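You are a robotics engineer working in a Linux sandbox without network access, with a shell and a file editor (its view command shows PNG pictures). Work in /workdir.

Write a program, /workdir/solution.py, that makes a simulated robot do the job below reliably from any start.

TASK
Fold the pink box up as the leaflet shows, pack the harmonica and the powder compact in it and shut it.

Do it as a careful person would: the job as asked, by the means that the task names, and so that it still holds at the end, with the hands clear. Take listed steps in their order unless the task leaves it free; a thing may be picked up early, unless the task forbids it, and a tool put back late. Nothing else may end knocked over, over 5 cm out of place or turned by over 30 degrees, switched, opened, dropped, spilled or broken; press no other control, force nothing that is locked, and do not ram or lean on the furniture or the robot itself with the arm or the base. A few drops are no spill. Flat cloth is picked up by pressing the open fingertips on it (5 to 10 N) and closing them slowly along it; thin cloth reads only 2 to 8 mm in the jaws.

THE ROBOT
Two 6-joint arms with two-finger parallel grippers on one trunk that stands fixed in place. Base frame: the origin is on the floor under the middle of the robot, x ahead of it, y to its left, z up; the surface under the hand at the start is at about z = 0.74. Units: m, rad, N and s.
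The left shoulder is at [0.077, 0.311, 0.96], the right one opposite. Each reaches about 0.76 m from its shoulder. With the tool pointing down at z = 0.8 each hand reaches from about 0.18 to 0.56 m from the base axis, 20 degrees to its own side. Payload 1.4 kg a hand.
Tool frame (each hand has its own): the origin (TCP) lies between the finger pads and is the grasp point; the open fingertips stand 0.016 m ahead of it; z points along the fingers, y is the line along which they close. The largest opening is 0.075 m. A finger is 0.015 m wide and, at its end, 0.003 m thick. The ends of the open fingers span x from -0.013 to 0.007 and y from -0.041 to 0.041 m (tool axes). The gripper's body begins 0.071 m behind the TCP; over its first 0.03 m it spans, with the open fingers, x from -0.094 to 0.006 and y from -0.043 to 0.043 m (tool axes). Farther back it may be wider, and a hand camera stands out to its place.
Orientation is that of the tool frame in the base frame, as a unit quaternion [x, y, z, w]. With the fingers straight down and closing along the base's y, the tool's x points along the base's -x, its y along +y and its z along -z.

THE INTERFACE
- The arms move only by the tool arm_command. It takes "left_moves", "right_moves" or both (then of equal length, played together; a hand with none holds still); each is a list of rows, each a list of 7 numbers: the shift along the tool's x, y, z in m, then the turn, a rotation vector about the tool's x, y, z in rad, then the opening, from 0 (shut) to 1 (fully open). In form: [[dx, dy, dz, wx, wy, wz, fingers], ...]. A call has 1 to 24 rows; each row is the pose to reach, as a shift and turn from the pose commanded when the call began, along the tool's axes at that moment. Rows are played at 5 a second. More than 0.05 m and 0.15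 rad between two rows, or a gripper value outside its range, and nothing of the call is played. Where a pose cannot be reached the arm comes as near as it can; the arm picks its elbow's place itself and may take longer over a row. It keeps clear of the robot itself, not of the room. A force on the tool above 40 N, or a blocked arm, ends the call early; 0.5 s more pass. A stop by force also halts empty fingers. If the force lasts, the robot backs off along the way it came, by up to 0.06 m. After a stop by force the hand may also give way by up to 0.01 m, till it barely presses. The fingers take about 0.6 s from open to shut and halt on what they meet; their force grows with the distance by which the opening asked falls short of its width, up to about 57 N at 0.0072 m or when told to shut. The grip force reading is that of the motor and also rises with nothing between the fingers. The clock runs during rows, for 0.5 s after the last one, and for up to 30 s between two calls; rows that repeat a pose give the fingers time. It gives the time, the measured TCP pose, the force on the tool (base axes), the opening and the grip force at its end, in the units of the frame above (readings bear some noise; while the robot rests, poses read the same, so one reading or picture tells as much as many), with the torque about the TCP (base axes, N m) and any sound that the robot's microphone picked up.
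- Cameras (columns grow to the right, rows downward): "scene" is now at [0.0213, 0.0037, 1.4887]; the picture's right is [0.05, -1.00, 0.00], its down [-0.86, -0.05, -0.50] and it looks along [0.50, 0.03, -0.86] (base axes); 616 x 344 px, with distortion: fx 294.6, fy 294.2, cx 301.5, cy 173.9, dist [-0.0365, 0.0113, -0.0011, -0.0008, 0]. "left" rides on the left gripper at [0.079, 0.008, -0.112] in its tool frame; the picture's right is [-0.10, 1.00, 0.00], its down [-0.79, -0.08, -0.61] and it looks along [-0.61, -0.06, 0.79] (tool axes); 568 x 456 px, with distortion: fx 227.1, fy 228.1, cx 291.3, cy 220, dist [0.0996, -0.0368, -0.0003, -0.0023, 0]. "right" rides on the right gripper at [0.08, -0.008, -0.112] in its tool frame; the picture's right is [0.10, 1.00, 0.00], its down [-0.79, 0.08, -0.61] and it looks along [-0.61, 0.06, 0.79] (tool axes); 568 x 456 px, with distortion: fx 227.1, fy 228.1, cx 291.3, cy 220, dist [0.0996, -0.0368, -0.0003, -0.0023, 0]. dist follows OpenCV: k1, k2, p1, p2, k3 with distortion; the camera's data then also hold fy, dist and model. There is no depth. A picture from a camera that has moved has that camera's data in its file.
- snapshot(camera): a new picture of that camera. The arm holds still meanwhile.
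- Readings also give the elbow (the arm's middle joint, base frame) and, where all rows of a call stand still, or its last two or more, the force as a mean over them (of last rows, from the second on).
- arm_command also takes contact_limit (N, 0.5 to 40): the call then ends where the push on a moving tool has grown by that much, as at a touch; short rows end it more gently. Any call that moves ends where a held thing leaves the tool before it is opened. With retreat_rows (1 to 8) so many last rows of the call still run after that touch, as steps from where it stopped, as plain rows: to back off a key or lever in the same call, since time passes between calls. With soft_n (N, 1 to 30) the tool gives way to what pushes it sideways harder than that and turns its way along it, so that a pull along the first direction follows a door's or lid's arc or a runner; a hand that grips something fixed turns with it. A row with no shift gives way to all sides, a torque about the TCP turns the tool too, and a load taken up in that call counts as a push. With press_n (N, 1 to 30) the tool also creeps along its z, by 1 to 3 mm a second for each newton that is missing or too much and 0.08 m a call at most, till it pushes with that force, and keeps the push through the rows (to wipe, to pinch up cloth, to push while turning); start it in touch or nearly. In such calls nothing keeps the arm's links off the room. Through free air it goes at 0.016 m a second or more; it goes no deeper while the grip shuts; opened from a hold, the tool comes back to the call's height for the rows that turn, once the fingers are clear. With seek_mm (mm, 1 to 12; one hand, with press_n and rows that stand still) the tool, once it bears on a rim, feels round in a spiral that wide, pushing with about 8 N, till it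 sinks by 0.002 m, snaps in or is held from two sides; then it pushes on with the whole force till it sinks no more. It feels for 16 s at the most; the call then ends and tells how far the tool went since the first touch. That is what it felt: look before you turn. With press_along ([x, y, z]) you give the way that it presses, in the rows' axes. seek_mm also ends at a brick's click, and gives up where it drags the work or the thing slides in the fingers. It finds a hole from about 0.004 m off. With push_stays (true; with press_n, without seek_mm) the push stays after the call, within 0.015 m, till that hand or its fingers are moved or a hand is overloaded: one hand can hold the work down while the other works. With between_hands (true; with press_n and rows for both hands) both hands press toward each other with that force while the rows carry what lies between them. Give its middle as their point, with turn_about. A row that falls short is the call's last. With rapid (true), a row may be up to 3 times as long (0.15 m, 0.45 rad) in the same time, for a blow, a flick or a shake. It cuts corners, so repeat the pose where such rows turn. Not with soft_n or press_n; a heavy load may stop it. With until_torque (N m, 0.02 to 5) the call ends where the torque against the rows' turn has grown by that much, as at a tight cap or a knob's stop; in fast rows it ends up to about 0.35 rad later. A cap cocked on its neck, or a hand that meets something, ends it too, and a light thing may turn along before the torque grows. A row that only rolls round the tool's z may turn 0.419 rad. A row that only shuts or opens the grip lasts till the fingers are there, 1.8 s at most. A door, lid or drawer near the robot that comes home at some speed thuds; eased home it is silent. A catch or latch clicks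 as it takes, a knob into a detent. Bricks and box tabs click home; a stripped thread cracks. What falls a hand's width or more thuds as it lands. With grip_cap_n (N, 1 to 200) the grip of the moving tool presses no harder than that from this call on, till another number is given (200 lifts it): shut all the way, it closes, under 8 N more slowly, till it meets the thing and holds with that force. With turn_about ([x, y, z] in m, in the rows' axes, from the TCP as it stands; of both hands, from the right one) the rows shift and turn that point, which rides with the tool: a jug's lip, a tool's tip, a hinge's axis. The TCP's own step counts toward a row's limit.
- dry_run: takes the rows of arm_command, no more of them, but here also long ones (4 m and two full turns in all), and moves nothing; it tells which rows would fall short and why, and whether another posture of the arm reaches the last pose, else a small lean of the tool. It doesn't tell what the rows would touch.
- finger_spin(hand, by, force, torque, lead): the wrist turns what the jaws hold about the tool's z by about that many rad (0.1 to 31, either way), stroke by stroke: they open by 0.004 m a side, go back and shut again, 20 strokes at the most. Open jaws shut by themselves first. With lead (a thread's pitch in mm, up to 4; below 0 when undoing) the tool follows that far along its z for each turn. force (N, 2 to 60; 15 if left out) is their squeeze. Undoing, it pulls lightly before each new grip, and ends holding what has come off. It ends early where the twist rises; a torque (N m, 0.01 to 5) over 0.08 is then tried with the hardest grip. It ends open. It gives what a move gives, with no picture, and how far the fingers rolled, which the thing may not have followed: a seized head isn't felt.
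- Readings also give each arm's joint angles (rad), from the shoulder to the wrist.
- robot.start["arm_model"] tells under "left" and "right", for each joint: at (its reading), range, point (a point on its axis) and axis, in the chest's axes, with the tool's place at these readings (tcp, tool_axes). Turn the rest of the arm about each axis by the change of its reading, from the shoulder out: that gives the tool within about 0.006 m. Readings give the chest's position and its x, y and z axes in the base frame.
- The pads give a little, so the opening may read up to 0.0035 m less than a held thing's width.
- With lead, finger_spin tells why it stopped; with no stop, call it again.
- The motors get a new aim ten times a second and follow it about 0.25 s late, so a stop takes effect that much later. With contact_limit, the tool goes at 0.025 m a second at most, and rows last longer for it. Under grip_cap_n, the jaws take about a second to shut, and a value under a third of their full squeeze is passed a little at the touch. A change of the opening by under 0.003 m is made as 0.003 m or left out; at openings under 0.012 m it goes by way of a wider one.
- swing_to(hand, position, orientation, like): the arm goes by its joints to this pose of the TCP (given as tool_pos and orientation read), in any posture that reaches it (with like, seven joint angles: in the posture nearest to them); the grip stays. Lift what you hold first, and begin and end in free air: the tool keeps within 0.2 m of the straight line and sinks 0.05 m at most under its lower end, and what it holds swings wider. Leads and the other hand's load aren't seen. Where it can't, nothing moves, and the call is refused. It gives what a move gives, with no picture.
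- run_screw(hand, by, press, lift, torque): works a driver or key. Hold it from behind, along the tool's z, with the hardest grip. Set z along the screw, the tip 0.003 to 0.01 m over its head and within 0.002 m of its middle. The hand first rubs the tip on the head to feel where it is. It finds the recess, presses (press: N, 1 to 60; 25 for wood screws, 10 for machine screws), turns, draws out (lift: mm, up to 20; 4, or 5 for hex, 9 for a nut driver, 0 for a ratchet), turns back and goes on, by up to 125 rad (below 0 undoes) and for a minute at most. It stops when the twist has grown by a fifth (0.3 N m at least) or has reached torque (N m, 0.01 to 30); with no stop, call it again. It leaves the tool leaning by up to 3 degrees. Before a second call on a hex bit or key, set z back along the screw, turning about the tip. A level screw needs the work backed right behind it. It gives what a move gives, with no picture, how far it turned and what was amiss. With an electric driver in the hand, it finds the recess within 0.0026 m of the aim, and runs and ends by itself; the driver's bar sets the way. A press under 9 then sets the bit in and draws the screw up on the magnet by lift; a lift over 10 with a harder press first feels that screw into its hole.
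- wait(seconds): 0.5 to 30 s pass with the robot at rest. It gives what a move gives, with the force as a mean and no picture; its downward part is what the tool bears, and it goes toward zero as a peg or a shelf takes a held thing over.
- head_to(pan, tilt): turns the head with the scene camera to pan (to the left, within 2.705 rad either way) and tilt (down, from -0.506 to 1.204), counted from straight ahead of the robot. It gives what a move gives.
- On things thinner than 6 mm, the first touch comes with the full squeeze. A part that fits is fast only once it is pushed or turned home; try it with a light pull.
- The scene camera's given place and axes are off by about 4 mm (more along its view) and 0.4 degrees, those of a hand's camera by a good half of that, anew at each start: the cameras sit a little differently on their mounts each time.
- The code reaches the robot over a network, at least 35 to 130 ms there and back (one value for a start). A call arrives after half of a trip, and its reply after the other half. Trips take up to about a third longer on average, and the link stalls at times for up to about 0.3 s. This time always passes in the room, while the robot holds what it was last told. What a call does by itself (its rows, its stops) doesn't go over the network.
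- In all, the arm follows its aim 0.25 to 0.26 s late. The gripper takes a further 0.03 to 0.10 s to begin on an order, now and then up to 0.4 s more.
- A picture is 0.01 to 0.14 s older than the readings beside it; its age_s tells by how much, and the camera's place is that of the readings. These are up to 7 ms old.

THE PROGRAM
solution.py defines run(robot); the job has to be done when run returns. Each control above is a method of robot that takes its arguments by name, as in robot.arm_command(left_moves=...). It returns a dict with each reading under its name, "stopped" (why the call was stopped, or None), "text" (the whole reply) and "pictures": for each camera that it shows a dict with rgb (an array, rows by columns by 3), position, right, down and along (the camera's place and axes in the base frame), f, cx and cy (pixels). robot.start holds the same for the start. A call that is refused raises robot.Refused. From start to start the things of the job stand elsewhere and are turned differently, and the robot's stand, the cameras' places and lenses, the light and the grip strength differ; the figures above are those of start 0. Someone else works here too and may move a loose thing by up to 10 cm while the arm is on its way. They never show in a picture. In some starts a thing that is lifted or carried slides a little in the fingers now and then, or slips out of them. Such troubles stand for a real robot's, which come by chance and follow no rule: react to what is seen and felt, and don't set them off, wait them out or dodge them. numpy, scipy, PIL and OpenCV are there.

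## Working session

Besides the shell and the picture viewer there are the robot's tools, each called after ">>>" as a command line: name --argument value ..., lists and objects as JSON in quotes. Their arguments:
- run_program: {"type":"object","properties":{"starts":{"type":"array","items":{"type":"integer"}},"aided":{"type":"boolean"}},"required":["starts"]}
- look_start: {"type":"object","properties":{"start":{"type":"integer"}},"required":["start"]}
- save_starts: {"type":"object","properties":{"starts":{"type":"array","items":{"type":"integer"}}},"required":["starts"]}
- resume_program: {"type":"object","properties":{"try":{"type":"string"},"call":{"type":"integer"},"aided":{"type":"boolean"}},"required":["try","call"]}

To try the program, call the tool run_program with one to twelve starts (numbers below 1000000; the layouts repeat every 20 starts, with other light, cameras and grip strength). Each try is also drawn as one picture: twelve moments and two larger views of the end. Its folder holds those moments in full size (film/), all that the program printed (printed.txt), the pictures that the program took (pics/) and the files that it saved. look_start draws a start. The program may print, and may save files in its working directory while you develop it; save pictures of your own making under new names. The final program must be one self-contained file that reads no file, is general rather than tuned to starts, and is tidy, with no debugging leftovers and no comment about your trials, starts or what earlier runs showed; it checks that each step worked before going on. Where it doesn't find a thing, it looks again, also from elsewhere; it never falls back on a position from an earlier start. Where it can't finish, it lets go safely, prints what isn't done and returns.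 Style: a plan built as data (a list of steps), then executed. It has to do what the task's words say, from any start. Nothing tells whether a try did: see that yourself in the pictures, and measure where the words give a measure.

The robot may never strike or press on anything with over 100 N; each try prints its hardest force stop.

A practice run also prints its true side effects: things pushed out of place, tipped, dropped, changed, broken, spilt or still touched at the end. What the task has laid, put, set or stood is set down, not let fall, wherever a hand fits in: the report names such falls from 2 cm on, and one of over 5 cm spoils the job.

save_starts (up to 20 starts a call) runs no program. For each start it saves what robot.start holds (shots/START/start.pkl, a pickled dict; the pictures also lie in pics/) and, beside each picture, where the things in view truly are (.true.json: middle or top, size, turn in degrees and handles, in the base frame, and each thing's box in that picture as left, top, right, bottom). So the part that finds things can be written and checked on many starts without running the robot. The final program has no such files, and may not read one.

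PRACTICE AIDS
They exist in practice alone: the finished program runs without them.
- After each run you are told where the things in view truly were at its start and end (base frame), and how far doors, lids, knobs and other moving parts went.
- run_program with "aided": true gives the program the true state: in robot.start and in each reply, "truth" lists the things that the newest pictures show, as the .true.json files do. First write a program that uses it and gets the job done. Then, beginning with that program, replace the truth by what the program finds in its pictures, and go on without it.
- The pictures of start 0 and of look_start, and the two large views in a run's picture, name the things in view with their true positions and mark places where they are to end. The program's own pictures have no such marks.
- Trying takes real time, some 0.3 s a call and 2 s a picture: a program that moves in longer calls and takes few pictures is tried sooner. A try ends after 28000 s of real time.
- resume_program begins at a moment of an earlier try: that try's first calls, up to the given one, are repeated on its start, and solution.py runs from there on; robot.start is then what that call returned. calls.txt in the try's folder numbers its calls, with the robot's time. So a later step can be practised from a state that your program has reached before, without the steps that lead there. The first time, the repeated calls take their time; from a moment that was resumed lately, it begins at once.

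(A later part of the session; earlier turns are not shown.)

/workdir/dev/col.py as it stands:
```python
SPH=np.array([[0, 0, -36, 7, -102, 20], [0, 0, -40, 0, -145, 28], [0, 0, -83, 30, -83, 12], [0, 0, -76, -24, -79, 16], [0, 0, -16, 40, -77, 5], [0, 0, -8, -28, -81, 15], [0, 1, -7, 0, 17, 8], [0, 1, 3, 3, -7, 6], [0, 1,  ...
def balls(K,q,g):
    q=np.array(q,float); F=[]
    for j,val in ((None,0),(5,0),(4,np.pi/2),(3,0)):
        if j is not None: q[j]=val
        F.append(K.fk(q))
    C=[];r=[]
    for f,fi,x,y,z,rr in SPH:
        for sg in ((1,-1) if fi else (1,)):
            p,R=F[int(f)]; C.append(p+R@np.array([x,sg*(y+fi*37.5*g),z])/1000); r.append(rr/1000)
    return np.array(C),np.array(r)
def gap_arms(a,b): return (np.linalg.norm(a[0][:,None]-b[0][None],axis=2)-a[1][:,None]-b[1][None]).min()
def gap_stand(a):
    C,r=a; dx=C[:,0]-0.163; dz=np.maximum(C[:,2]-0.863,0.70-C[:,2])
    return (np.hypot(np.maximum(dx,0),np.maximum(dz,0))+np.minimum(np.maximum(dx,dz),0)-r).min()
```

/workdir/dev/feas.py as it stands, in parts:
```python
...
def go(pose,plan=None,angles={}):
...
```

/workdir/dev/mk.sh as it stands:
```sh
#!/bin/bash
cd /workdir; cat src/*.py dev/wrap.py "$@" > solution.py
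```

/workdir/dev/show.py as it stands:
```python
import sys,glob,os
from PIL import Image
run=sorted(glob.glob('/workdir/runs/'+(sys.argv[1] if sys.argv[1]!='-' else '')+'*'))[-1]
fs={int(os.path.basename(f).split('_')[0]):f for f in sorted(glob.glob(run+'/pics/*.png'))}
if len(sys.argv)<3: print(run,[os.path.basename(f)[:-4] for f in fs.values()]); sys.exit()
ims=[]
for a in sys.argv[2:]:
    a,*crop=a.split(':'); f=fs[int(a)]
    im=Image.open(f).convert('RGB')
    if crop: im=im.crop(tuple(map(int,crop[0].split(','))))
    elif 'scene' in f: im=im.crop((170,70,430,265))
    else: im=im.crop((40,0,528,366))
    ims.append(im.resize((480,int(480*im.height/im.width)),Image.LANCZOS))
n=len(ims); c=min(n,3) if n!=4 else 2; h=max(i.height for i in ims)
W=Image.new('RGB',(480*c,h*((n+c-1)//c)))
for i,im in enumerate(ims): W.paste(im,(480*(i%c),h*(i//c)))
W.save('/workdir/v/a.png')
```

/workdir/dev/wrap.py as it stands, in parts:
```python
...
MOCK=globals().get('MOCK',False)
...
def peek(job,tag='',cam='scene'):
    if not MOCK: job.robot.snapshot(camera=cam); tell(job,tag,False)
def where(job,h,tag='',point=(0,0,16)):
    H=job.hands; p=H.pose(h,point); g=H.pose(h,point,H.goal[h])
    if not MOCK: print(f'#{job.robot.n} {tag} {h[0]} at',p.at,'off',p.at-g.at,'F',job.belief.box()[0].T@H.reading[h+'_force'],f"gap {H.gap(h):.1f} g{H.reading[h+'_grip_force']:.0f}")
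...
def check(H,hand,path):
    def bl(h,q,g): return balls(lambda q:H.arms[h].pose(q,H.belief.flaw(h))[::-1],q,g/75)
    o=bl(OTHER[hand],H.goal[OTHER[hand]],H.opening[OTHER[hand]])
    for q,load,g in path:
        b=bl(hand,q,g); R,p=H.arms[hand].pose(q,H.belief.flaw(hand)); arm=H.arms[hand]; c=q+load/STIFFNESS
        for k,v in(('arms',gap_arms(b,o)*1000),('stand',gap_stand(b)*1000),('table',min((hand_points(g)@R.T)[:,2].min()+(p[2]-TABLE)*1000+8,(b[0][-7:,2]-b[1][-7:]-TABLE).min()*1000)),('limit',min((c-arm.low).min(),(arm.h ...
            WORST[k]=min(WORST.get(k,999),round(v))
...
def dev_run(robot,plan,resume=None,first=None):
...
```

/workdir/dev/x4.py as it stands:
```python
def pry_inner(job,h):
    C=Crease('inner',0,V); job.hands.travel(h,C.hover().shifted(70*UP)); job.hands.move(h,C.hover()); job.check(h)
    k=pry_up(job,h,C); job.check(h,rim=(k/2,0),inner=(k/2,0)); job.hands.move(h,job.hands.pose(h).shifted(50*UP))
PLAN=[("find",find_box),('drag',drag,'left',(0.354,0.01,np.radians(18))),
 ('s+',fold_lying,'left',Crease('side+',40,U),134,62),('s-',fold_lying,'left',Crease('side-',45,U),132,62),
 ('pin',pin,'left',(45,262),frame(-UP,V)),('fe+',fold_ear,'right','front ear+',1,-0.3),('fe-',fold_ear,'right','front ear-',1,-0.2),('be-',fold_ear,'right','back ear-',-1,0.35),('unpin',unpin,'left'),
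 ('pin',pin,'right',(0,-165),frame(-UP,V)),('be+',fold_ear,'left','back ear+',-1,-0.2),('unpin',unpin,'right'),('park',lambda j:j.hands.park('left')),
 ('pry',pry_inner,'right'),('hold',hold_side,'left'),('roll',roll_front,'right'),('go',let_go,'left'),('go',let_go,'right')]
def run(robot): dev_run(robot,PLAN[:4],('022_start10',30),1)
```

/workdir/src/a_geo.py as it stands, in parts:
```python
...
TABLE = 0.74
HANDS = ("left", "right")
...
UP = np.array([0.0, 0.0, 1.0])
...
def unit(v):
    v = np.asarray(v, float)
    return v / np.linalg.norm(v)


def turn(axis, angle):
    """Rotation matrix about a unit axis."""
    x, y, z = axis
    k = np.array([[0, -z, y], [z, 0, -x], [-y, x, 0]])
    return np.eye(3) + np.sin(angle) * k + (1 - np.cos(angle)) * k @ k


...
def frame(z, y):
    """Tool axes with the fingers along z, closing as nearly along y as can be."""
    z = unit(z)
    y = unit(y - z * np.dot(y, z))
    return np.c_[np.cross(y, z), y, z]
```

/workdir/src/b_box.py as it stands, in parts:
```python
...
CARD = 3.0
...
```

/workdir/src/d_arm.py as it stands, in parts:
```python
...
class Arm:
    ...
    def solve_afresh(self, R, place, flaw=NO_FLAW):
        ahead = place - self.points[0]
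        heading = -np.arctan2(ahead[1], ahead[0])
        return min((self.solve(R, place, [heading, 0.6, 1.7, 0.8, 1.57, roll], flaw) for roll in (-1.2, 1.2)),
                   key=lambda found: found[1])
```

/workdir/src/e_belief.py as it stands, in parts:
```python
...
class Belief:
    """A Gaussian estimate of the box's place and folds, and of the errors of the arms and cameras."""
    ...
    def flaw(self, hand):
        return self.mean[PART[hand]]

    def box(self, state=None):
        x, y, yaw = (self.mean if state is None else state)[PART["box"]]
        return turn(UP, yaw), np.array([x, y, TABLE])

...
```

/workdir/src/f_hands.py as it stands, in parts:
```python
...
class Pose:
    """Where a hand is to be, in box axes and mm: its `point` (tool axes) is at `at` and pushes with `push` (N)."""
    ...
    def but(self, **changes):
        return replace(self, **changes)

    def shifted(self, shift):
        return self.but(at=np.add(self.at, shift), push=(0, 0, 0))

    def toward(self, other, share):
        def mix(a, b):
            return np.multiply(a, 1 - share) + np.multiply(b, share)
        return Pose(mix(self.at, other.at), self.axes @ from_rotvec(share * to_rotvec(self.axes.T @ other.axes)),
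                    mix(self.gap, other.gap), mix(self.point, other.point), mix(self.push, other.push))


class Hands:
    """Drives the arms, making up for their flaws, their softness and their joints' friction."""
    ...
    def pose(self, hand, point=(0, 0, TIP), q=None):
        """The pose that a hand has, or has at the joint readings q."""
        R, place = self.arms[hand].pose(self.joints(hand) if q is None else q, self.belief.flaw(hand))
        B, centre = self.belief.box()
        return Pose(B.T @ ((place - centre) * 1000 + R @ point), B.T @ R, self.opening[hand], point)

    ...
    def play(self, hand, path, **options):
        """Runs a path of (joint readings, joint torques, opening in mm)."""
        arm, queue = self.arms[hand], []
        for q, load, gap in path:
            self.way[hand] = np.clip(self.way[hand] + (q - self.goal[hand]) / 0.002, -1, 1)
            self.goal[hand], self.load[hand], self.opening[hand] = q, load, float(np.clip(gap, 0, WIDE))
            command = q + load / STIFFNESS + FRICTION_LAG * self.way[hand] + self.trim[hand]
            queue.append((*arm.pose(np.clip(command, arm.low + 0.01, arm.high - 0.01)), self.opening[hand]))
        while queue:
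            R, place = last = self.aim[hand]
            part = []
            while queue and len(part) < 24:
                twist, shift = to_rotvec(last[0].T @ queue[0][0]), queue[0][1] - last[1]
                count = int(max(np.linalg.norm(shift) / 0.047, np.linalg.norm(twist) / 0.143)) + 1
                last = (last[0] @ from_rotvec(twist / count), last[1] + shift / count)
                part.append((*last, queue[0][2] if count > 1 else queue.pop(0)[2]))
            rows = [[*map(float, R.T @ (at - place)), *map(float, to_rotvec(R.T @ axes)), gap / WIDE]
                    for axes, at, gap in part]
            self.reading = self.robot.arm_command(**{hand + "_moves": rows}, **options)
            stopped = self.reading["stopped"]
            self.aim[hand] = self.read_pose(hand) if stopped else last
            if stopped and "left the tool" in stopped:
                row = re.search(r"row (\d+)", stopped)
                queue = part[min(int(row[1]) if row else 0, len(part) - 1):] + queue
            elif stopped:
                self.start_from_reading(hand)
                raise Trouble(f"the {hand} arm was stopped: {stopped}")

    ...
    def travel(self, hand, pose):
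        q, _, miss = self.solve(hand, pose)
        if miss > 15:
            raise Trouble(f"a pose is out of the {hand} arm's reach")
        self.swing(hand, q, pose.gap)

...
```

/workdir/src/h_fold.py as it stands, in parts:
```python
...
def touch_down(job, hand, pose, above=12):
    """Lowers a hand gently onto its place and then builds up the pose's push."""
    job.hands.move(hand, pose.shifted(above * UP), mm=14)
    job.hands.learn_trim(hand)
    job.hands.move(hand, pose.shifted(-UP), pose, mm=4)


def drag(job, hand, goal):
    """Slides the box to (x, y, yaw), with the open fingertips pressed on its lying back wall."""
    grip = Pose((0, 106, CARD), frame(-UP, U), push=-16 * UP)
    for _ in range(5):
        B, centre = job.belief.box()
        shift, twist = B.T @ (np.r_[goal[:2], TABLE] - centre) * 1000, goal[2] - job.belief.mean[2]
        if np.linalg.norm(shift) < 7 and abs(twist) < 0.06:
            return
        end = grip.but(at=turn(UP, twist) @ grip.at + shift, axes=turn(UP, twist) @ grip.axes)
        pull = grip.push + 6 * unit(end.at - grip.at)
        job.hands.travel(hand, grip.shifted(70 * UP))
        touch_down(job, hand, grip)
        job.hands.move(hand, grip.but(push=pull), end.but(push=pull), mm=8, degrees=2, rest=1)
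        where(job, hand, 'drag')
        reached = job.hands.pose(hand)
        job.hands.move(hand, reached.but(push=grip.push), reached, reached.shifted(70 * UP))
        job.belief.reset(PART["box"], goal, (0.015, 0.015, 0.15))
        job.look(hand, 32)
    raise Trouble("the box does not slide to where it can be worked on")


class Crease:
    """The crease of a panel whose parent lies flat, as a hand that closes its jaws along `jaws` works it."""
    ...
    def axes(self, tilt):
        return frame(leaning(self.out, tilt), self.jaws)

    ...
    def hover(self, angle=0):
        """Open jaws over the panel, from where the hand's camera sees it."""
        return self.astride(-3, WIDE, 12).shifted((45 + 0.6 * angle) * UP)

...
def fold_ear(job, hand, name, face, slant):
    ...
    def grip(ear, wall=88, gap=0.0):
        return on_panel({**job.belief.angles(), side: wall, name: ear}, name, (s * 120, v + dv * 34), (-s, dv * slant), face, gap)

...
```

>>> resume_program --try "022_start10" --call 30 --aided true

```text
start 10: the program ran to its end; ended at 177 s after 75 calls; force stops 0; side effects: none; picture: runs/026_start10/film.png
truly, at the start (base frame, m): pink box middle [0.351, 0.054, 0.741], turned 23.0 degrees; harmonica middle [0.589, 0.187, 0.749], turned -7.0 degrees; pink box inside top [0.35, 0.056, 0.743], turned 23.0 degrees; powder compact middle [0.608, -0.156, 0.748], turned -63.0 degrees; cedar ring middle [0.335, 0.505, 0.79], turned -81.0 degrees; folded orange t-shirt middle [0.336, 0.51, 0.771], turned -89.0 degrees; folded red t-shirt middle [0.335, 0.502, 0.75], turned -91.0 degrees; pink box left front ear middle [0.29, -0.084, 0.741], turned to -0.0 degrees (shut 90.0, open 0.0); pink box wall top middle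 [0.406, -0.074, 0.741], turned to -0.0 degrees (shut 90.0, open 0.0); pink box inner wall middle [0.419, -0.104, 0.741], turned to -0.0 degrees (shut 90.0, open 0.0); pink box front wall middle [0.393, -0.044, 0.741], turned to -0.0 degrees (shut 90.0, open 0.0); pink box left side middle [0.249, 0.01, 0.741], turned to -0.0 degrees (shut 90.0, open 0.0); pink box right front ear middle [0.494, 0.004, 0.741], turned to -0.0 degrees (shut 90.0, open 0.0); pink box lid flap middle [0.232, 0.333, 0.741], turned to 0.0 degrees (shut 90.0, open 0.0); pink box left back ear middle [0.209, 0.105, 0.741], turned to 0.0 degrees (shut 90.0, open 0.0); blue shorts middle [0.571, 0.48, 0.775], its own corners (two of the hem, then the upper outer ends) [[0.522, 0.496, 0.745], [0.564, 0.38, 0.745], [0.605, 0.428, 0.745], [0.602, 0.473, 0.745]], the middle of its top edge [0.665, 0.509, 0.749], 26% lying open
truly, at the end (base frame, m): pink box middle [0.345, 0.02, 0.742], turned 19.0 degrees; harmonica middle [0.589, 0.187, 0.749], turned -7.0 degrees; pink box inside top [0.344, 0.021, 0.743], turned 19.0 degrees; powder compact middle [0.608, -0.156, 0.748], turned -63.0 degrees; pink box left side middle [0.239, -0.016, 0.742], turned to 0.3 degrees (shut 90.0, open 0.0); pink box left back ear middle [0.206, 0.081, 0.742], turned to 0.5 degrees (shut 90.0, open 0.0); pink box back wall middle [0.31, 0.12, 0.742], turned to -0.0 degrees (shut 90.0, open 0.0); pink box left front ear middle [0.272, -0.113, 0.742], turned to 0.2 degrees (shut 90.0, open 0.0); pink box left lid wing middle [0.183, 0.187, 0.742], turned to 0.4 degrees (shut 90.0, open 0.0); pink box front wall middle [0.379, -0.081, 0.742], turned to 0.2 degrees (shut 90.0, open 0.0); pink box right side middle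 [0.432, 0.049, 0.769], turned to 68.1 degrees (shut 90.0, open 0.0); pink box right back ear middle [0.399, 0.147, 0.769], turned to -0.1 degrees (shut 90.0, open 0.0); cedar block middle [0.295, -0.435, 0.779], turned -73.0 degrees; pink box lid middle [0.278, 0.216, 0.741], turned to 0.0 degrees (shut 90.0, open 0.0); brush middle [0.37, -0.435, 0.784], turned -88.0 degrees; pink box wall top middle [0.389, -0.112, 0.742], turned to -0.1 degrees (shut 90.0, open 0.0)
truly, parts that move: pink box left front ear turns from 90 (shut) to 0 (open) degrees: -0 at the start, -0 to 0.2 on the way, 0.2 at the end; pink box wall top turns from 90 (shut) to 0 (open) degrees: -0 at the start, -0.1 to -0 on the way, -0.1 at the end; pink box inner wall turns from 90 (shut) to 0 (open) degrees: -0 at the start, -0.1 to -0 on the way, -0.1 at the end; pink box front wall turns from 90 (shut) to 0 (open) degrees: -0 at the start, -0 to 0.5 on the way, 0.2 at the end; pink box left side turns from 90 (shut) to 0 (open) degrees: -0 at the start, -0 to 0.4 on the way, 0.3 at the end; pink box right front ear turns from 90 (shut) to 0 (open) degrees: -0 at the start, -0.3 to -0 on the way, -0.3 at the end; pink box lid flap turns from 90 (shut) to 0 (open) degrees: 0 at the start, 0 to 0 on the way, -0 at the end; pink box left back ear turns from 90 (shut) to 0 (open) degrees: 0 at the start, 0 to 0.5 on the way, 0.5 at the end
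== 1 drag @30 t=47.9
#34 drag l at [-5.1 75.4  2.8] off [-1.2  6.3 -0.2] F [-0.4  9.  16.2] gap 75.0 g0
#36 l(205, 412) box(353,29,20) err[-0.7 -7.  -0.8]
#40 drag l at [-1.8 97.4  2.7] off [-1.6  3.4 -0.3] F [-1.6  8.1 16. ] gap 75.0 g0
#42 l(208, 413) box(355,23,19) err[-1.4 -7.1 -0.2]
== 2 s+ @42 t=67.5
#45 l(241, 346) box(355,23,19) err[ 1.8 -5.4 -0.3]
#52 l(134, 247) box(350,22,19) err[-0.2 -5.4 -0.3] s+=19/18
#59 l(159, 280) box(343,19,19) err[ 1.7 -6.8 -0.8] s+=68/71
== 3 s- @60 t=101.6
#63 l(174, 286) box(343,19,19) err[-1.1 -7.8 -0.7]
  #64 ! left hand out of reach, approached as far as the arm can: row 1 (row 1: the arm would meet the robot's body; short by 0.005 m and 0.0 rad)
  #65 ! left hand out of reach, approached as far as the arm can: row 1 (row 1: the arm would meet the robot's body; short by 0.005 m and 0.0 rad)
#70 l(264, 356) box(343,19,19) err[-0.7 -8.3 -0.6]
#77 l(271, 360) box(343,19,19) err[ 0.5 -7.2 -0.5]
#84 l(260, 362) box(343,19,19) err[-0.3 -7.9 -0.6]
#91 l(267, 354) box(344,19,19) err[-1.1 -7.3 -0.7]
#98 l(258, 361) box(344,20,19) err[ 0.1 -7.5 -0.5]
#105 l(270, 358) box(345,20,19) err[-1.2 -8.3 -0.6]
FAILED in s- Trouble('the side- panel does not stay up')
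```

```bash
cd /workdir; python3 dev/show.py -; sed -n 30,48p runs/026_start10/calls.txt | cut -c1-220; ls runs/026_start10 runs/026_start10/film
```

```text
/workdir/runs/026_start10 ['047_left', '055_left', '058_left', '067_left', '077_left', '082_left', '090_left', '099_left', '108_left', '116_left', '124_left', '133_left']
30 47.9 s arm_command
31 50.4 s arm_command
32 52.1 s arm_command
33 54.1 s arm_command
34 56.3 s arm_command
35 58.6 s arm_command
36 58.6 s snapshot
37 60.0 s arm_command
38 61.6 s arm_command
39 63.7 s arm_command
40 65.3 s arm_command
41 67.5 s arm_command
42 67.7 s snapshot
43 70.7 s arm_command
44 71.9 s arm_command
45 72.0 s snapshot
46 73.5 s arm_command
47 76.3 s arm_command
48 77.8 s arm_command
runs/026_start10:
calls.txt
film
film.png
looks.pkl
pics
printed.txt
solution.py
state_30.pkl
state_42.pkl
state_60.pkl

runs/026_start10/film:
00_44s.png
01_56s.png
02_68s.png
03_73s.png
04_86s.png
05_100s.png
06_111s.png
07_125s.png
08_140s.png
09_148s.png
10_167s.png
11_177s.png
```

View /workdir/runs/026_start10/film.png

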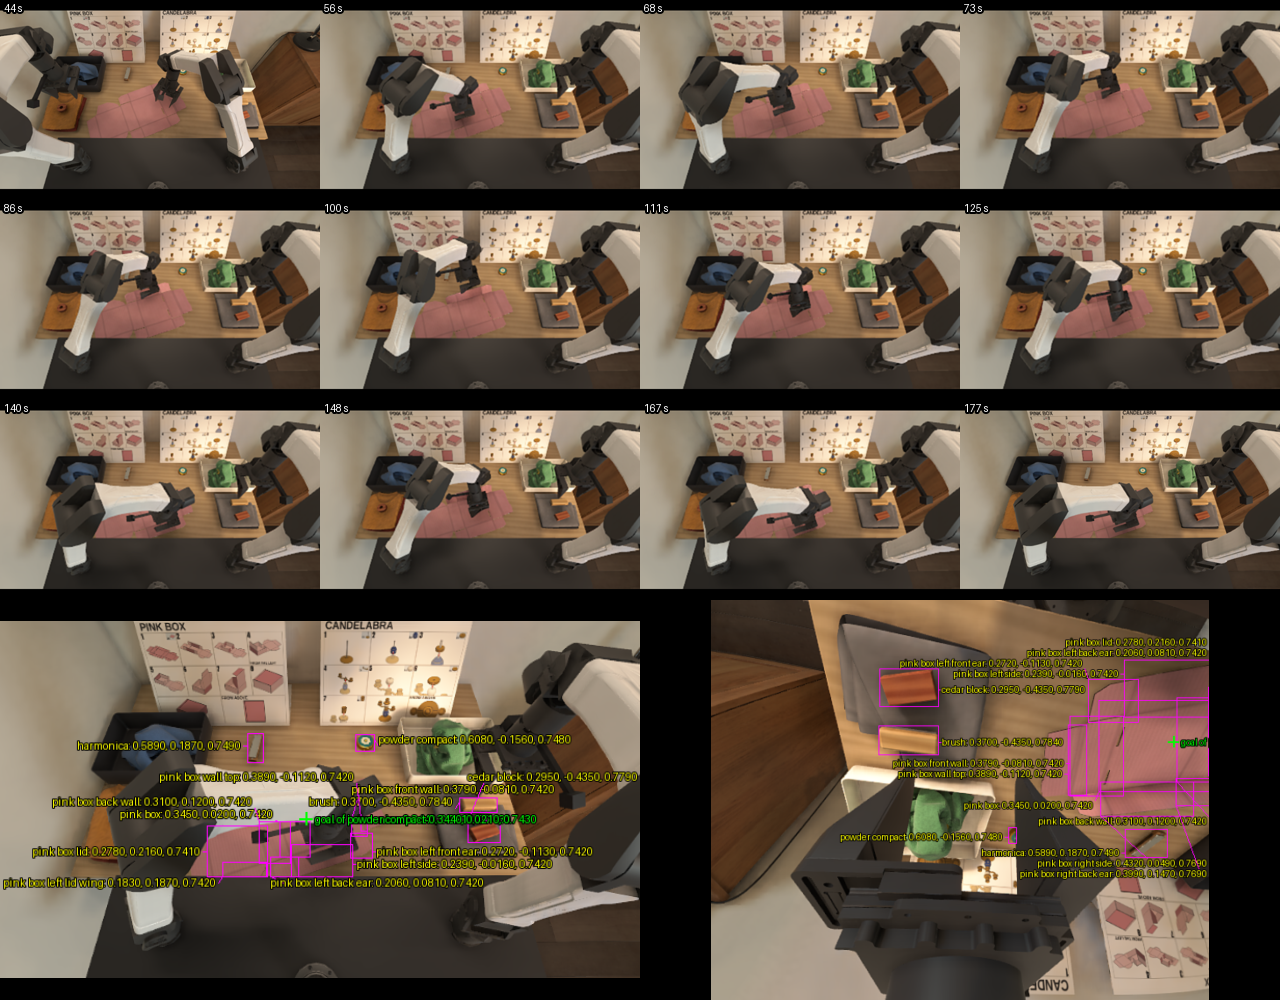

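```bash
cd /workdir; cat >> dev/wrap.py <<'E'
TRACE=None
_move=Hands.move
def move(self,hand,*poses,**k):
    _move(self,hand,*poses,**k)
    if TRACE is not None and not MOCK:
        where(JOB,hand,'',poses[-1].point)
        if TRACE: peek(JOB,'',hand if TRACE=='hand' else TRACE)
Hands.move=move
def trace(job,mode):
    global TRACE; TRACE=mode
E
cat > dev/x5.py <<'E'
PLAN=[("find",find_box),('t',trace,'hand'),('pry',pry_up,'left',Crease('side-',45,U))]
def run(robot): dev_run(robot,[('go',lambda j:(j.hands.travel('left',Crease('side-',45,U).hover().shifted(60*UP)),j.hands.move('left',Crease('side-',45,U).hover()),j.check('left')))]+PLAN[1:],('026_start10',60),0)
E
dev/mk.sh dev/x5.py
```

```text
(no output)
```

>>> resume_program --try "026_start10" --call 60 --aided true

```text
start 10: the program ran to its end; ended at 116 s after 15 calls; force stops 0; side effects: none; picture: runs/027_start10/film.png
truly, at the start (base frame, m): pink box middle [0.351, 0.054, 0.741], turned 23.0 degrees; harmonica middle [0.589, 0.187, 0.749], turned -7.0 degrees; pink box inside top [0.35, 0.056, 0.743], turned 23.0 degrees; powder compact middle [0.608, -0.156, 0.748], turned -63.0 degrees; cedar ring middle [0.335, 0.505, 0.79], turned -81.0 degrees; folded orange t-shirt middle [0.336, 0.51, 0.771], turned -89.0 degrees; folded red t-shirt middle [0.335, 0.502, 0.75], turned -91.0 degrees; pink box left front ear middle [0.29, -0.084, 0.741], turned to -0.0 degrees (shut 90.0, open 0.0); pink box wall top middle [0.406, -0.074, 0.741], turned to -0.0 degrees (shut 90.0, open 0.0); pink box inner wall middle [0.419, -0.104, 0.741], turned to -0.0 degrees (shut 90.0, open 0.0); pink box front wall middle [0.393, -0.044, 0.741], turned to -0.0 degrees (shut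 90.0, open 0.0); pink box left side middle [0.249, 0.01, 0.741], turned to -0.0 degrees (shut 90.0, open 0.0); pink box right front ear middle [0.494, 0.004, 0.741], turned to -0.0 degrees (shut 90.0, open 0.0); pink box lid flap middle [0.232, 0.333, 0.741], turned to 0.0 degrees (shut 90.0, open 0.0); pink box left back ear middle [0.209, 0.105, 0.741], turned to 0.0 degrees (shut 90.0, open 0.0); blue shorts middle [0.571, 0.48, 0.775], its own corners (two of the hem, then the upper outer ends) [[0.522, 0.496, 0.745], [0.564, 0.38, 0.745], [0.605, 0.428, 0.745], [0.602, 0.473, 0.745]], the middle of its top edge [0.665, 0.509, 0.749], 26% lying open
truly, at the end (base frame, m): pink box middle [0.343, 0.019, 0.741], turned 19.0 degrees; harmonica middle [0.589, 0.187, 0.749], turned -7.0 degrees; pink box inside top [0.343, 0.021, 0.743], turned 19.0 degrees; powder compact middle [0.608, -0.156, 0.748], turned -63.0 degrees; pink box left side middle [0.238, -0.016, 0.742], turned to 0.3 degrees (shut 90.0, open 0.0); pink box left back ear middle [0.205, 0.081, 0.742], turned to 0.5 degrees (shut 90.0, open 0.0); pink box back wall middle [0.309, 0.12, 0.742], turned to -0.0 degrees (shut 90.0, open 0.0); pink box left front ear middle [0.271, -0.114, 0.742], turned to 0.2 degrees (shut 90.0, open 0.0); pink box front wall middle [0.377, -0.082, 0.742], turned to 0.2 degrees (shut 90.0, open 0.0); pink box right side middle [0.431, 0.049, 0.769], turned to 68.3 degrees (shut 90.0, open 0.0); pink box left lid wing middle [0.182, 0.187, 0.742], turned to 0.4 degrees (shut 90.0, open 0.0); cedar block middle [0.295, -0.435, 0.779], turned -73.0 degrees; pink box right back ear middle [0.398, 0.146, 0.769], turned to -0.1 degrees (shut 90.0, open 0.0); brush middle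 [0.37, -0.435, 0.784], turned -88.0 degrees; pink box wall top middle [0.388, -0.113, 0.742], turned to -0.1 degrees (shut 90.0, open 0.0); folded grey shorts middle [0.336, -0.432, 0.763], turned -89.0 degrees
truly, parts that move: pink box left front ear turns from 90 (shut) to 0 (open) degrees: -0 at the start, -0 to 0.2 on the way, 0.2 at the end; pink box wall top turns from 90 (shut) to 0 (open) degrees: -0 at the start, -0.1 to -0 on the way, -0.1 at the end; pink box inner wall turns from 90 (shut) to 0 (open) degrees: -0 at the start, -0.1 to -0 on the way, -0.1 at the end; pink box front wall turns from 90 (shut) to 0 (open) degrees: -0 at the start, -0 to 0.5 on the way, 0.2 at the end; pink box left side turns from 90 (shut) to 0 (open) degrees: -0 at the start, -0 to 0.4 on the way, 0.3 at the end; pink box right front ear turns from 90 (shut) to 0 (open) degrees: -0 at the start, -0.3 to -0 on the way, -0.3 at the end; pink box lid flap turns from 90 (shut) to 0 (open) degrees: 0 at the start, 0 to 0 on the way, -0 at the end; pink box left back ear turns from 90 (shut) to 0 (open) degrees: 0 at the start, 0 to 0.5 on the way, 0.5 at the end
== 0 go @60 t=101.6
#63 l(170, 282) box(343,19,19) err[-0.1 -7.3 -0.5]
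== 1 t @63 t=105.3
== 2 pry @63 t=105.3
  #64 ! left hand out of reach, approached as far as the arm can: row 1 (row 1: the arm would meet the robot's body; short by 0.005 m and 0.0 rad)
#64  l at [-68.8  45.8  39.2] off [ 0.7  0.8 24.2] F [-0.  -0.3  1.9] gap 75.0 g0
#65  box(343,19,19)
  #66 ! left hand out of reach, approached as far as the arm can: row 1 (row 1: the arm would meet the robot's body; short by 0.005 m and 0.0 rad)
#66  l at [-68.9  46.3  39.2] off [ 0.6  1.3 36.2] F [-0.7  0.1  1.1] gap 75.0 g0
#67  box(343,19,19)
#68  l at [-65.9  46.4  37.6] off [ 3.6  1.4 34.6] F [-0.8  1.2  0.6] gap 57.0 g0
#69  box(343,19,19)
#70  l at [ 8.1  9.3 12.7] off [ 81.6 -35.7   9.7] F [-3.1  5.3  0.9] gap 51.0 g0
#71  box(343,19,19)
#72  l at [-20.8  23.2  39.5] off [ 52.7 -21.8  36.5] F [ 1.1  0.4 -1.8] gap 75.0 g0
#73  box(343,19,19)
#74  l at [-53.6  34.4 130.1] off [ 15.9 -10.6  82.1] F [ 0.1  3.4 -0.7] gap 75.0 g0
#75  box(343,19,19)
== end @75 t=115.5
```

```bash
cd /workdir; cat > /tmp/t5.py <<'E'
import sys; sys.path.insert(0,'/workdir/dev')
from feas import *
import feas; feas.LIM['stand']=25
U,V=G['U'],G['V']; ang={'side+':67,'side-':67}
def f(o): return 'ok' if not o else ','.join(f'{k[0]}{v}' for k,v in o.items())
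C=G['Crease']; FL=G['fold_lying']; FE=G['fold_ear']
S={'s-45':(FL,'left',C('side-',45,U),132,62),'s-60':(FL,'left',C('side-',58,U),132,62),'s-25':(FL,'left',C('side-',25,U),132,62),'s+45':(FL,'left',C('side+',50,U),134,62),'s+r':(FL,'right',C('side+',-45,U),134,62),
 'fe+':(FE,'right','front ear+',1,-0.35),'fe-':(FE,'right','front ear-',1,-0.2),'be+':(FE,'left','back ear+',-1,-0.3),'be-':(FE,'right','back ear-',-1,0.35)}
yaw=float(sys.argv[1])
for k,st in S.items():
    print(yaw,k,' | '.join(' '.join(f"{f(go((x,y,yaw),[('e',*st)],ang if 'e' in k else {})[0][1]):9s}" for y in(-45,0,40)) for x in(360,372,384)))
E
export OMP_NUM_THREADS=1; python3 /tmp/t5.py 14 > /tmp/a.txt & python3 /tmp/t5.py 22 > /tmp/b.txt; wait; cat /tmp/a.txt /tmp/b.txt; python3 - <<'E'
import pickle,numpy as np
np.set_printoptions(precision=1,suppress=True)
exec(open('/workdir/dev/load.py').read())
S=pickle.load(open('/workdir/runs/026_start10/state_60.pkl','rb')); b=Belief(S['start']); b.mean=S['mean']
for h in HANDS:
    for p in ((.25,.05,.78),(.45,0,.78)):
        q,_=b.arms[h].solve_afresh(np.diag([-1.,1,-1]),np.array(p)); print(h,p,(b.arms[h].pose(q,b.flaw(h))[1]-p)*1000)
E
```

```text
14.0 s-45 m-4,s15   s15       s15       | m-35      ok        ok        | m-50      m-5       ok       
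14.0 s-60 s12       s12       s12       | m-4,s24   s24       s24       | m-38      m-3       ok       
14.0 s-25 m-40,s20  s20       s20       | m-54      m-5       ok        | m-60      m-40      m-4      
14.0 s+45 m-6       ok        ok        | m-18      ok        ok        | m-39,t-66 m-5       ok       
14.0 s+r ok        ok        m-28      | ok        m-24      m-27      | ok        m-25      m-73     
14.0 fe+ ok        ok        ok        | ok        ok        ok        | ok        ok        m-11     
14.0 fe- ok        ok        ok        | ok        ok        ok        | ok        ok        ok       
14.0 be+ ok        ok        ok        | ok        ok        ok        | ok        ok        ok       
14.0 be- s4        s4        s4        | s8        s8        s8        | s18       s18       s18      
22.0 s-45 s16       s16       s16       | ok        ok        ok        | m-3       ok        ok       
22.0 s-60 s11       s11       s11       | s23       s23       s23       | ok        ok        ok       
22.0 s-25 s23       s23       s23       | m-26      ok        ok        | m-41      ok        ok       
22.0 s+45 ok        ok        ok        | m-5       ok        ok        | m-5       ok        ok       
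22.0 s+r ok        m-6       m-77      | m-16      m-28      m-74      | m-6       m-79      m-36     
22.0 fe+ ok        ok        m-3       | ok        ok        m-8       | ok        m-5       m-11     
22.0 fe- ok        ok        ok        | ok        ok        ok        | ok        ok        ok       
22.0 be+ ok        ok        ok        | ok        ok        ok        | ok        ok        ok       
22.0 be- s3        s3        s3        | s5        s5        s5        | s13       s13       s13      
left (0.25, 0.05, 0.78) [-1.5186 -9.2983  0.1192]
left (0.45, 0, 0.78) [  1.028  -10.7861   0.921 ]
right (0.25, 0.05, 0.78) [  3.8905 -12.7197  -0.7332]
right (0.45, 0, 0.78) [  4.0777 -10.8524   1.4912]
```

```bash
cd /workdir; cat > /tmp/t6.py <<'E'
import sys; sys.path.insert(0,'/workdir/dev')
from feas import *
import feas; feas.LIM['stand']=25
ang={'side+':67,'side-':67}
_c=G['check']
def check(H,hand,path):
    best=None
    for q,load,g in path:
        C,r=G['balls'](lambda q:H.arms[hand].pose(q)[::-1],q,g/75)
        d=[G['gap_stand']((C[i:i+1],r[i:i+1])) for i in range(len(r))]; i=np.argmin(d)
        if best is None or d[i]<best[0]: best=(d[i],i,C[i].round(3),q.round(2))
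    print('  ',best); _c(H,hand,path)
G['check']=check
print(go((372,0,20),[('e',G['fold_ear'],'right','back ear-',-1,0.35)],ang)); G['check']=_c
for sl in (0.2,0.35,0.5,0.65): print(sl,[go((372,y,20),[('e',G['fold_ear'],'right','back ear-',-1,sl)],ang)[0][1] for y in(-45,0,40)])
E
OMP_NUM_THREADS=1 python3 /tmp/t6.py
```

```text
   (0.16049940039986293, 7, array([0.3, 0.4, 1. ]), array([-0.5,  0.1,  1.7,  1.4,  1.6, -0.5]))
   (0.161830946464534, 6, array([ 0.3, -0.4,  1. ]), array([-0.5,  0.1,  1.6,  1.4,  1.6, -0.5]))
   (0.04663158999016568, 6, array([0.2, 0.1, 0.9]), array([ 1.1,  0.5,  1.7,  0.8,  1.4, -0.8]))
   (0.02818321433804258, 12, array([0.2, 0.1, 0.9]), array([ 1.1,  0.5,  1.8,  0.6,  1.4, -0.8]))
   (0.011863489120376538, 14, array([0.2, 0.1, 0.9]), array([ 1.1,  0.6,  1.8,  0.5,  1.4, -0.8]))
   (0.019061842139602575, 14, array([0.2, 0.1, 0.9]), array([ 1.1,  0.6,  1.8,  0.5,  1.4, -0.8]))
   (0.0060085087214106735, 16, array([0.2, 0. , 0.9]), array([1. , 0.6, 1.8, 0.5, 1.9, 0.9]))
   (0.006054132467486595, 16, array([0.2, 0. , 0.9]), array([1. , 0.6, 1.8, 0.5, 1.9, 0.9]))
[('e', {'stand': 6})]
0.2 [{'stand': 7}, {'stand': 7}, {'stand': 7}]
0.35 [{'stand': 6}, {'stand': 6}, {'stand': 6}]
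0.5 [{'stand': -14}, {'stand': -14}, {'stand': -14}]
0.65 [{'stand': -22}, {'stand': -22}, {'stand': -22}]
```

```bash
cd /workdir; python3 - <<'E'
s=open('src/f_hands.py').read()
s=s.replace('''            stopped = self.reading["stopped"]
''','''            stopped = self.reading["stopped"] or "out of reach" in self.reading["text"] and "a pose is out of reach"
''')
open('src/f_hands.py','w').write(s)
s=open('src/h_fold.py').read()
s=s.replace("        where(job, hand, 'drag')\n","").replace("(s * 120, v + dv * 34)","(s * 123, v + dv * 34)")
open('src/h_fold.py','w').write(s)
s=open('dev/x4.py').read()
s=s.replace("(0.354,0.01,np.radians(18))","(0.370,0.01,np.radians(20))").replace("('s+',fold_lying,'left',Crease('side+',40,U),134,62),('s-',fold_lying,'left',Crease('side-',45,U),132,62),","('s-',fold_lying,'left',Crease('side-',42,U),134,62),('s+',fold_lying,'left',Crease('side+',45,U),134,62),").replace("-1,0.35)","-1,0.27)").replace("PLAN[:4]","PLAN[:12]")
open('dev/x4.py','w').write(s)
E
dev/mk.sh dev/x4.py; OMP_NUM_THREADS=1 python3 dev/feas.py 370/380,10,20 v
```

```text
(370.0, 10.0, 20.0) be- s7
(380.0, 10.0, 20.0) be- s7
```

>>> resume_program --try "022_start10" --call 30 --aided true

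```text
start 10: the program ran to its end; ended at 56 s after 4 calls; force stops 1, the hardest at 40 N; side effects: none; picture: runs/028_start10/film.png
truly, at the start (base frame, m): pink box middle [0.351, 0.054, 0.741], turned 23.0 degrees; harmonica middle [0.589, 0.187, 0.749], turned -7.0 degrees; pink box inside top [0.35, 0.056, 0.743], turned 23.0 degrees; powder compact middle [0.608, -0.156, 0.748], turned -63.0 degrees; cedar ring middle [0.335, 0.505, 0.79], turned -81.0 degrees; folded orange t-shirt middle [0.336, 0.51, 0.771], turned -89.0 degrees; folded red t-shirt middle [0.335, 0.502, 0.75], turned -91.0 degrees; pink box left front ear middle [0.29, -0.084, 0.741], turned to -0.0 degrees (shut 90.0, open 0.0); pink box wall top middle [0.406, -0.074, 0.741], turned to -0.0 degrees (shut 90.0, open 0.0); pink box inner wall middle [0.419, -0.104, 0.741], turned to -0.0 degrees (shut 90.0, open 0.0); pink box front wall middle [0.393, -0.044, 0.741], turned to -0.0 degrees (shut 90.0, open 0.0); pink box left side middle [0.249, 0.01, 0.741], turned to -0.0 degrees (shut 90.0, open 0.0); pink box right front ear middle [0.494, 0.004, 0.741], turned to -0.0 degrees (shut 90.0, open 0.0); pink box lid flap middle [0.232, 0.333, 0.741], turned to 0.0 degrees (shut 90.0, open 0.0); pink box left back ear middle [0.209, 0.105, 0.741], turned to 0.0 degrees (shut 90.0, open 0.0); blue shorts middle [0.571, 0.48, 0.775], its own corners (two of the hem, then the upper outer ends) [[0.522, 0.496, 0.745], [0.564, 0.38, 0.745], [0.605, 0.428, 0.745], [0.602, 0.473, 0.745]], the middle of its top edge [0.665, 0.509, 0.749], 26% lying open
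truly, at the end (base frame, m): pink box middle [0.357, 0.046, 0.742], turned 22.0 degrees; harmonica middle [0.589, 0.187, 0.749], turned -7.0 degrees; pink box inside top [0.356, 0.048, 0.743], turned 22.0 degrees; powder compact middle [0.608, -0.156, 0.748], turned -63.0 degrees; pink box back wall middle [0.316, 0.144, 0.742], turned to 0.0 degrees (shut 90.0, open 0.0); pink box lid middle [0.277, 0.237, 0.742], turned to -0.0 degrees (shut 90.0, open 0.0); pink box left back ear middle [0.215, 0.098, 0.742], turned to 0.3 degrees (shut 90.0, open 0.0); pink box right back ear middle [0.42, 0.183, 0.742], turned to 0.2 degrees (shut 90.0, open 0.0); pink box left lid wing middle [0.184, 0.203, 0.742], turned to 0.2 degrees (shut 90.0, open 0.0); pink box right lid wing middle [0.368, 0.279, 0.742], turned to 0.1 degrees (shut 90.0, open 0.0); pink box left side middle [0.254, 0.003, 0.742], turned to 0.4 degrees (shut 90.0, open 0.0); pink box right side middle [0.459, 0.088, 0.742], turned to 0.2 degrees (shut 90.0, open 0.0); pink box lid flap middle [0.24, 0.326, 0.741], turned to -0.0 degrees (shut 90.0, open 0.0); pink box front wall middle [0.397, -0.052, 0.742], turned to -0.0 degrees (shut 90.0, open 0.0); cedar block middle [0.295, -0.435, 0.779], turned -73.0 degrees; brush middle [0.37, -0.435, 0.784], turned -88.0 degrees
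truly, parts that move: pink box left front ear turns from 90 (shut) to 0 (open) degrees: -0 at the start, -0 to -0 on the way, -0 at the end; pink box wall top turns from 90 (shut) to 0 (open) degrees: -0 at the start, -0 to -0 on the way, -0 at the end; pink box inner wall turns from 90 (shut) to 0 (open) degrees: -0 at the start, -0 to -0 on the way, -0 at the end; pink box front wall turns from 90 (shut) to 0 (open) degrees: -0 at the start, -0 to -0 on the way, -0 at the end; pink box left side turns from 90 (shut) to 0 (open) degrees: -0 at the start, -0 to 0.4 on the way, 0.4 at the end; pink box right front ear turns from 90 (shut) to 0 (open) degrees: -0 at the start, -0 to -0 on the way, -0 at the end; pink box lid flap turns from 90 (shut) to 0 (open) degrees: 0 at the start, 0 to 0 on the way, -0 at the end; pink box left back ear turns from 90 (shut) to 0 (open) degrees: 0 at the start, 0 to 0.3 on the way, 0.3 at the end
== 1 drag @30 t=47.9
  #34 STOP in row 7 (left hand): the force on the tool passed its limit at 40 
FAILED in drag Trouble('the left arm was stopped: stopped in row 7 (left hand): the force on the tool passed its limit at 40 N (the readings are from after the stop); the commanded pose is now the measured one')
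```

```bash
cd /workdir; cat > dev/x5.py <<'E'
def dbg(job):
    r=job.robot.robot; f=r.arm_command
    class W:
        Refused=r.Refused
        def __getattr__(s,n): return getattr(r,n)
        def arm_command(s,**k):
            o=f(**k); R=job.hands.aim['left'][0]
            if o['stopped']: print(np.array([np.r_[R@row[:3]*1000,np.degrees(R@row[3:6])] for row in k['left_moves']])); print(o['text'][:900])
            return o
    job.robot.robot=W()
PLAN=[("d",dbg),('t',trace,''),('drag',drag,'left',(0.370,0.01,np.radians(20)))]
def run(robot): dev_run(robot,PLAN,('022_start10',30),0)
E
dev/mk.sh dev/x5.py
```

```text
(no output)
```

>>> resume_program --try "022_start10" --call 30 --aided true

```text
start 10: the program ran to its end; ended at 56 s after 4 calls; force stops 1, the hardest at 40 N; side effects: none; picture: runs/029_start10/film.png
truly, at the start (base frame, m): pink box middle [0.351, 0.054, 0.741], turned 23.0 degrees; harmonica middle [0.589, 0.187, 0.749], turned -7.0 degrees; pink box inside top [0.35, 0.056, 0.743], turned 23.0 degrees; powder compact middle [0.608, -0.156, 0.748], turned -63.0 degrees; cedar ring middle [0.335, 0.505, 0.79], turned -81.0 degrees; folded orange t-shirt middle [0.336, 0.51, 0.771], turned -89.0 degrees; folded red t-shirt middle [0.335, 0.502, 0.75], turned -91.0 degrees; pink box left front ear middle [0.29, -0.084, 0.741], turned to -0.0 degrees (shut 90.0, open 0.0); pink box wall top middle [0.406, -0.074, 0.741], turned to -0.0 degrees (shut 90.0, open 0.0); pink box inner wall middle [0.419, -0.104, 0.741], turned to -0.0 degrees (shut 90.0, open 0.0); pink box front wall middle [0.393, -0.044, 0.741], turned to -0.0 degrees (shut 90.0, open 0.0); pink box left side middle [0.249, 0.01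, 0.741], turned to -0.0 degrees (shut 90.0, open 0.0); pink box right front ear middle [0.494, 0.004, 0.741], turned to -0.0 degrees (shut 90.0, open 0.0); pink box lid flap middle [0.232, 0.333, 0.741], turned to 0.0 degrees (shut 90.0, open 0.0); pink box left back ear middle [0.209, 0.105, 0.741], turned to 0.0 degrees (shut 90.0, open 0.0); blue shorts middle [0.571, 0.48, 0.775], its own corners (two of the hem, then the upper outer ends) [[0.522, 0.496, 0.745], [0.564, 0.38, 0.745], [0.605, 0.428, 0.745], [0.602, 0.473, 0.745]], the middle of its top edge [0.665, 0.509, 0.749], 26% lying open
truly, at the end (base frame, m): pink box middle [0.357, 0.046, 0.742], turned 22.0 degrees; harmonica middle [0.589, 0.187, 0.749], turned -7.0 degrees; pink box inside top [0.356, 0.048, 0.743], turned 22.0 degrees; powder compact middle [0.608, -0.156, 0.748], turned -63.0 degrees; pink box back wall middle [0.316, 0.144, 0.742], turned to 0.0 degrees (shut 90.0, open 0.0); pink box lid middle [0.277, 0.237, 0.742], turned to -0.0 degrees (shut 90.0, open 0.0); pink box left back ear middle [0.215, 0.098, 0.742], turned to 0.3 degrees (shut 90.0, open 0.0); pink box right back ear middle [0.42, 0.183, 0.742], turned to 0.2 degrees (shut 90.0, open 0.0); pink box left lid wing middle [0.184, 0.203, 0.742], turned to 0.2 degrees (shut 90.0, open 0.0); pink box right lid wing middle [0.368, 0.279, 0.742], turned to 0.1 degrees (shut 90.0, open 0.0); pink box left side middle [0.254, 0.003, 0.742], turned to 0.4 degrees (shut 90.0, open 0.0); pink box right side middle [0.459, 0.088, 0.742], turned to 0.2 degrees (shut 90.0, open 0.0); pink box lid flap middle [0.24, 0.326, 0.741], turned to -0.0 degrees (shut 90.0, open 0.0); pink box front wall middle [0.397, -0.052, 0.742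], turned to -0.0 degrees (shut 90.0, open 0.0); cedar block middle [0.295, -0.435, 0.779], turned -73.0 degrees; brush middle [0.37, -0.435, 0.784], turned -88.0 degrees
truly, parts that move: pink box left front ear turns from 90 (shut) to 0 (open) degrees: -0 at the start, -0 to -0 on the way, -0 at the end; pink box wall top turns from 90 (shut) to 0 (open) degrees: -0 at the start, -0 to -0 on the way, -0 at the end; pink box inner wall turns from 90 (shut) to 0 (open) degrees: -0 at the start, -0 to -0 on the way, -0 at the end; pink box front wall turns from 90 (shut) to 0 (open) degrees: -0 at the start, -0 to -0 on the way, -0 at the end; pink box left side turns from 90 (shut) to 0 (open) degrees: -0 at the start, -0 to 0.4 on the way, 0.4 at the end; pink box right front ear turns from 90 (shut) to 0 (open) degrees: -0 at the start, -0 to -0 on the way, -0 at the end; pink box lid flap turns from 90 (shut) to 0 (open) degrees: 0 at the start, 0 to 0 on the way, -0 at the end; pink box left back ear turns from 90 (shut) to 0 (open) degrees: 0 at the start, 0 to 0.3 on the way, 0.3 at the end
== 0 d @30 t=47.9
== 1 t @30 t=47.9
== 2 drag @30 t=47.9
#32  l at [ -1.4 104.7  13.2] off [-1.4 -1.3 -1.8] F [ 1.4 -2.2  0.3] gap 75.0 g0
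#33  l at [ -1.7 104.7   2.8] off [-1.7 -1.3 -0.2] F [ 0.2 -1.5 14.4] gap 74.7 g0
[[ 18.  -18.4   1.1  -4.   -3.7  -0.4]
 [ 36.  -37.2   4.4  -8.1  -7.4  -0.9]
 [ 39.6 -43.3  -0.1  -7.7  -6.9  -1.4]
 [ 42.8 -49.3  -0.9  -7.7  -6.9  -1.9]
 [ 46.1 -55.1  -1.7  -7.6  -6.8  -2.5]
 [ 49.4 -61.   -2.6  -7.6  -6.7  -3.1]
 [ 52.7 -66.8  -3.4  -7.5  -6.7  -3.6]
 [ 55.9 -72.7  -4.3  -7.5  -6.6  -4.1]
 [ 55.9 -72.7  -4.3  -7.5  -6.6  -4.1]]
clock: 56.1
left_tool_pos: [0.3151, 0.1445, 0.7607]
left_orientation: [0.557, 0.829, 0.001, -0.048]
left_force: [-1.0, 0.5, 0.1]
left_wrist_torque: [0.05, 0.0, -0.02]
left_finger_gap: 0.075
left_grip_force: 0.1
left_joint angles: [0.625, 0.635, 0.0, 1.946, 0.654, 1.569, -0.559]
left_elbow: [0.2031, 0.1968, 1.172]
right_tool_pos: [0.3013, -0.3593, 0.991]
right_orientation: [-0.001, 1.0, -0.002, 0.001]
right_force: [-0.4, -0.7, 0.0]
right_wrist_torque: [-0.01, -0.04, 0.01]
right_finger_gap: 0.075
right_grip_force: 0.1
right_joint angles: [-0.202, 0.07, 0.0, 1.709, 1.36, 1.574, -0.204]
right_elbow: [0.098, -0.308, 1.223]
left joints allow a turn about the tool's z of: [1.396, -2.793]
chest position: [-0.0, 0.0001, 0.9598]
chest axes: [[1.0, 0.0, 0.0], [0.0, 1.0, 0.0], [0.0, 0.0, 1.0]]
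head pan, tilt: [0.0, 1.1]
stops so far: 1, the hardest at 40 N
stopped in row 7 (left hand): the force on 
  #34 STOP in row 7 (left hand): the force on the tool passed its limit at 40 
FAILED in drag Trouble('the left arm was stopped: stopped in row 7 (left hand): the force on the tool passed its limit at 40 N (the readings are from after the stop); the commanded pose is now the measured one')
```

```bash
cd /workdir; cat > dev/x5.py <<'E'
def d2(job,hand,goal):
    grip = Pose((0, 106, CARD), frame(-UP, U), push=-16 * UP)
    B, centre = job.belief.box()
    shift, twist = B.T @ (np.r_[goal[:2], TABLE] - centre) * 1000, goal[2] - job.belief.mean[2]
    end = grip.but(at=turn(UP, twist) @ grip.at + shift, axes=turn(UP, twist) @ grip.axes)
    pull = grip.push + 6 * unit(end.at - grip.at); print(pull)
    job.hands.travel(hand, grip.shifted(70 * UP)); touch_down(job, hand, grip)
    for s in np.linspace(0,1,6):
        job.hands.move(hand, grip.toward(end,s).but(push=pull), mm=8, degrees=2); p=job.hands.pose(hand); print('   z',p.axes[:,2]*57.3,'T',np.array(job.hands.reading['left_wrist_torque'])*10)
PLAN=[('t',trace,''),('drag',d2,'left',(0.370,0.01,np.radians(20)))]
def run(robot): dev_run(robot,PLAN,('022_start10',30),0)
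E
dev/mk.sh dev/x5.py
```

```text
(no output)
```

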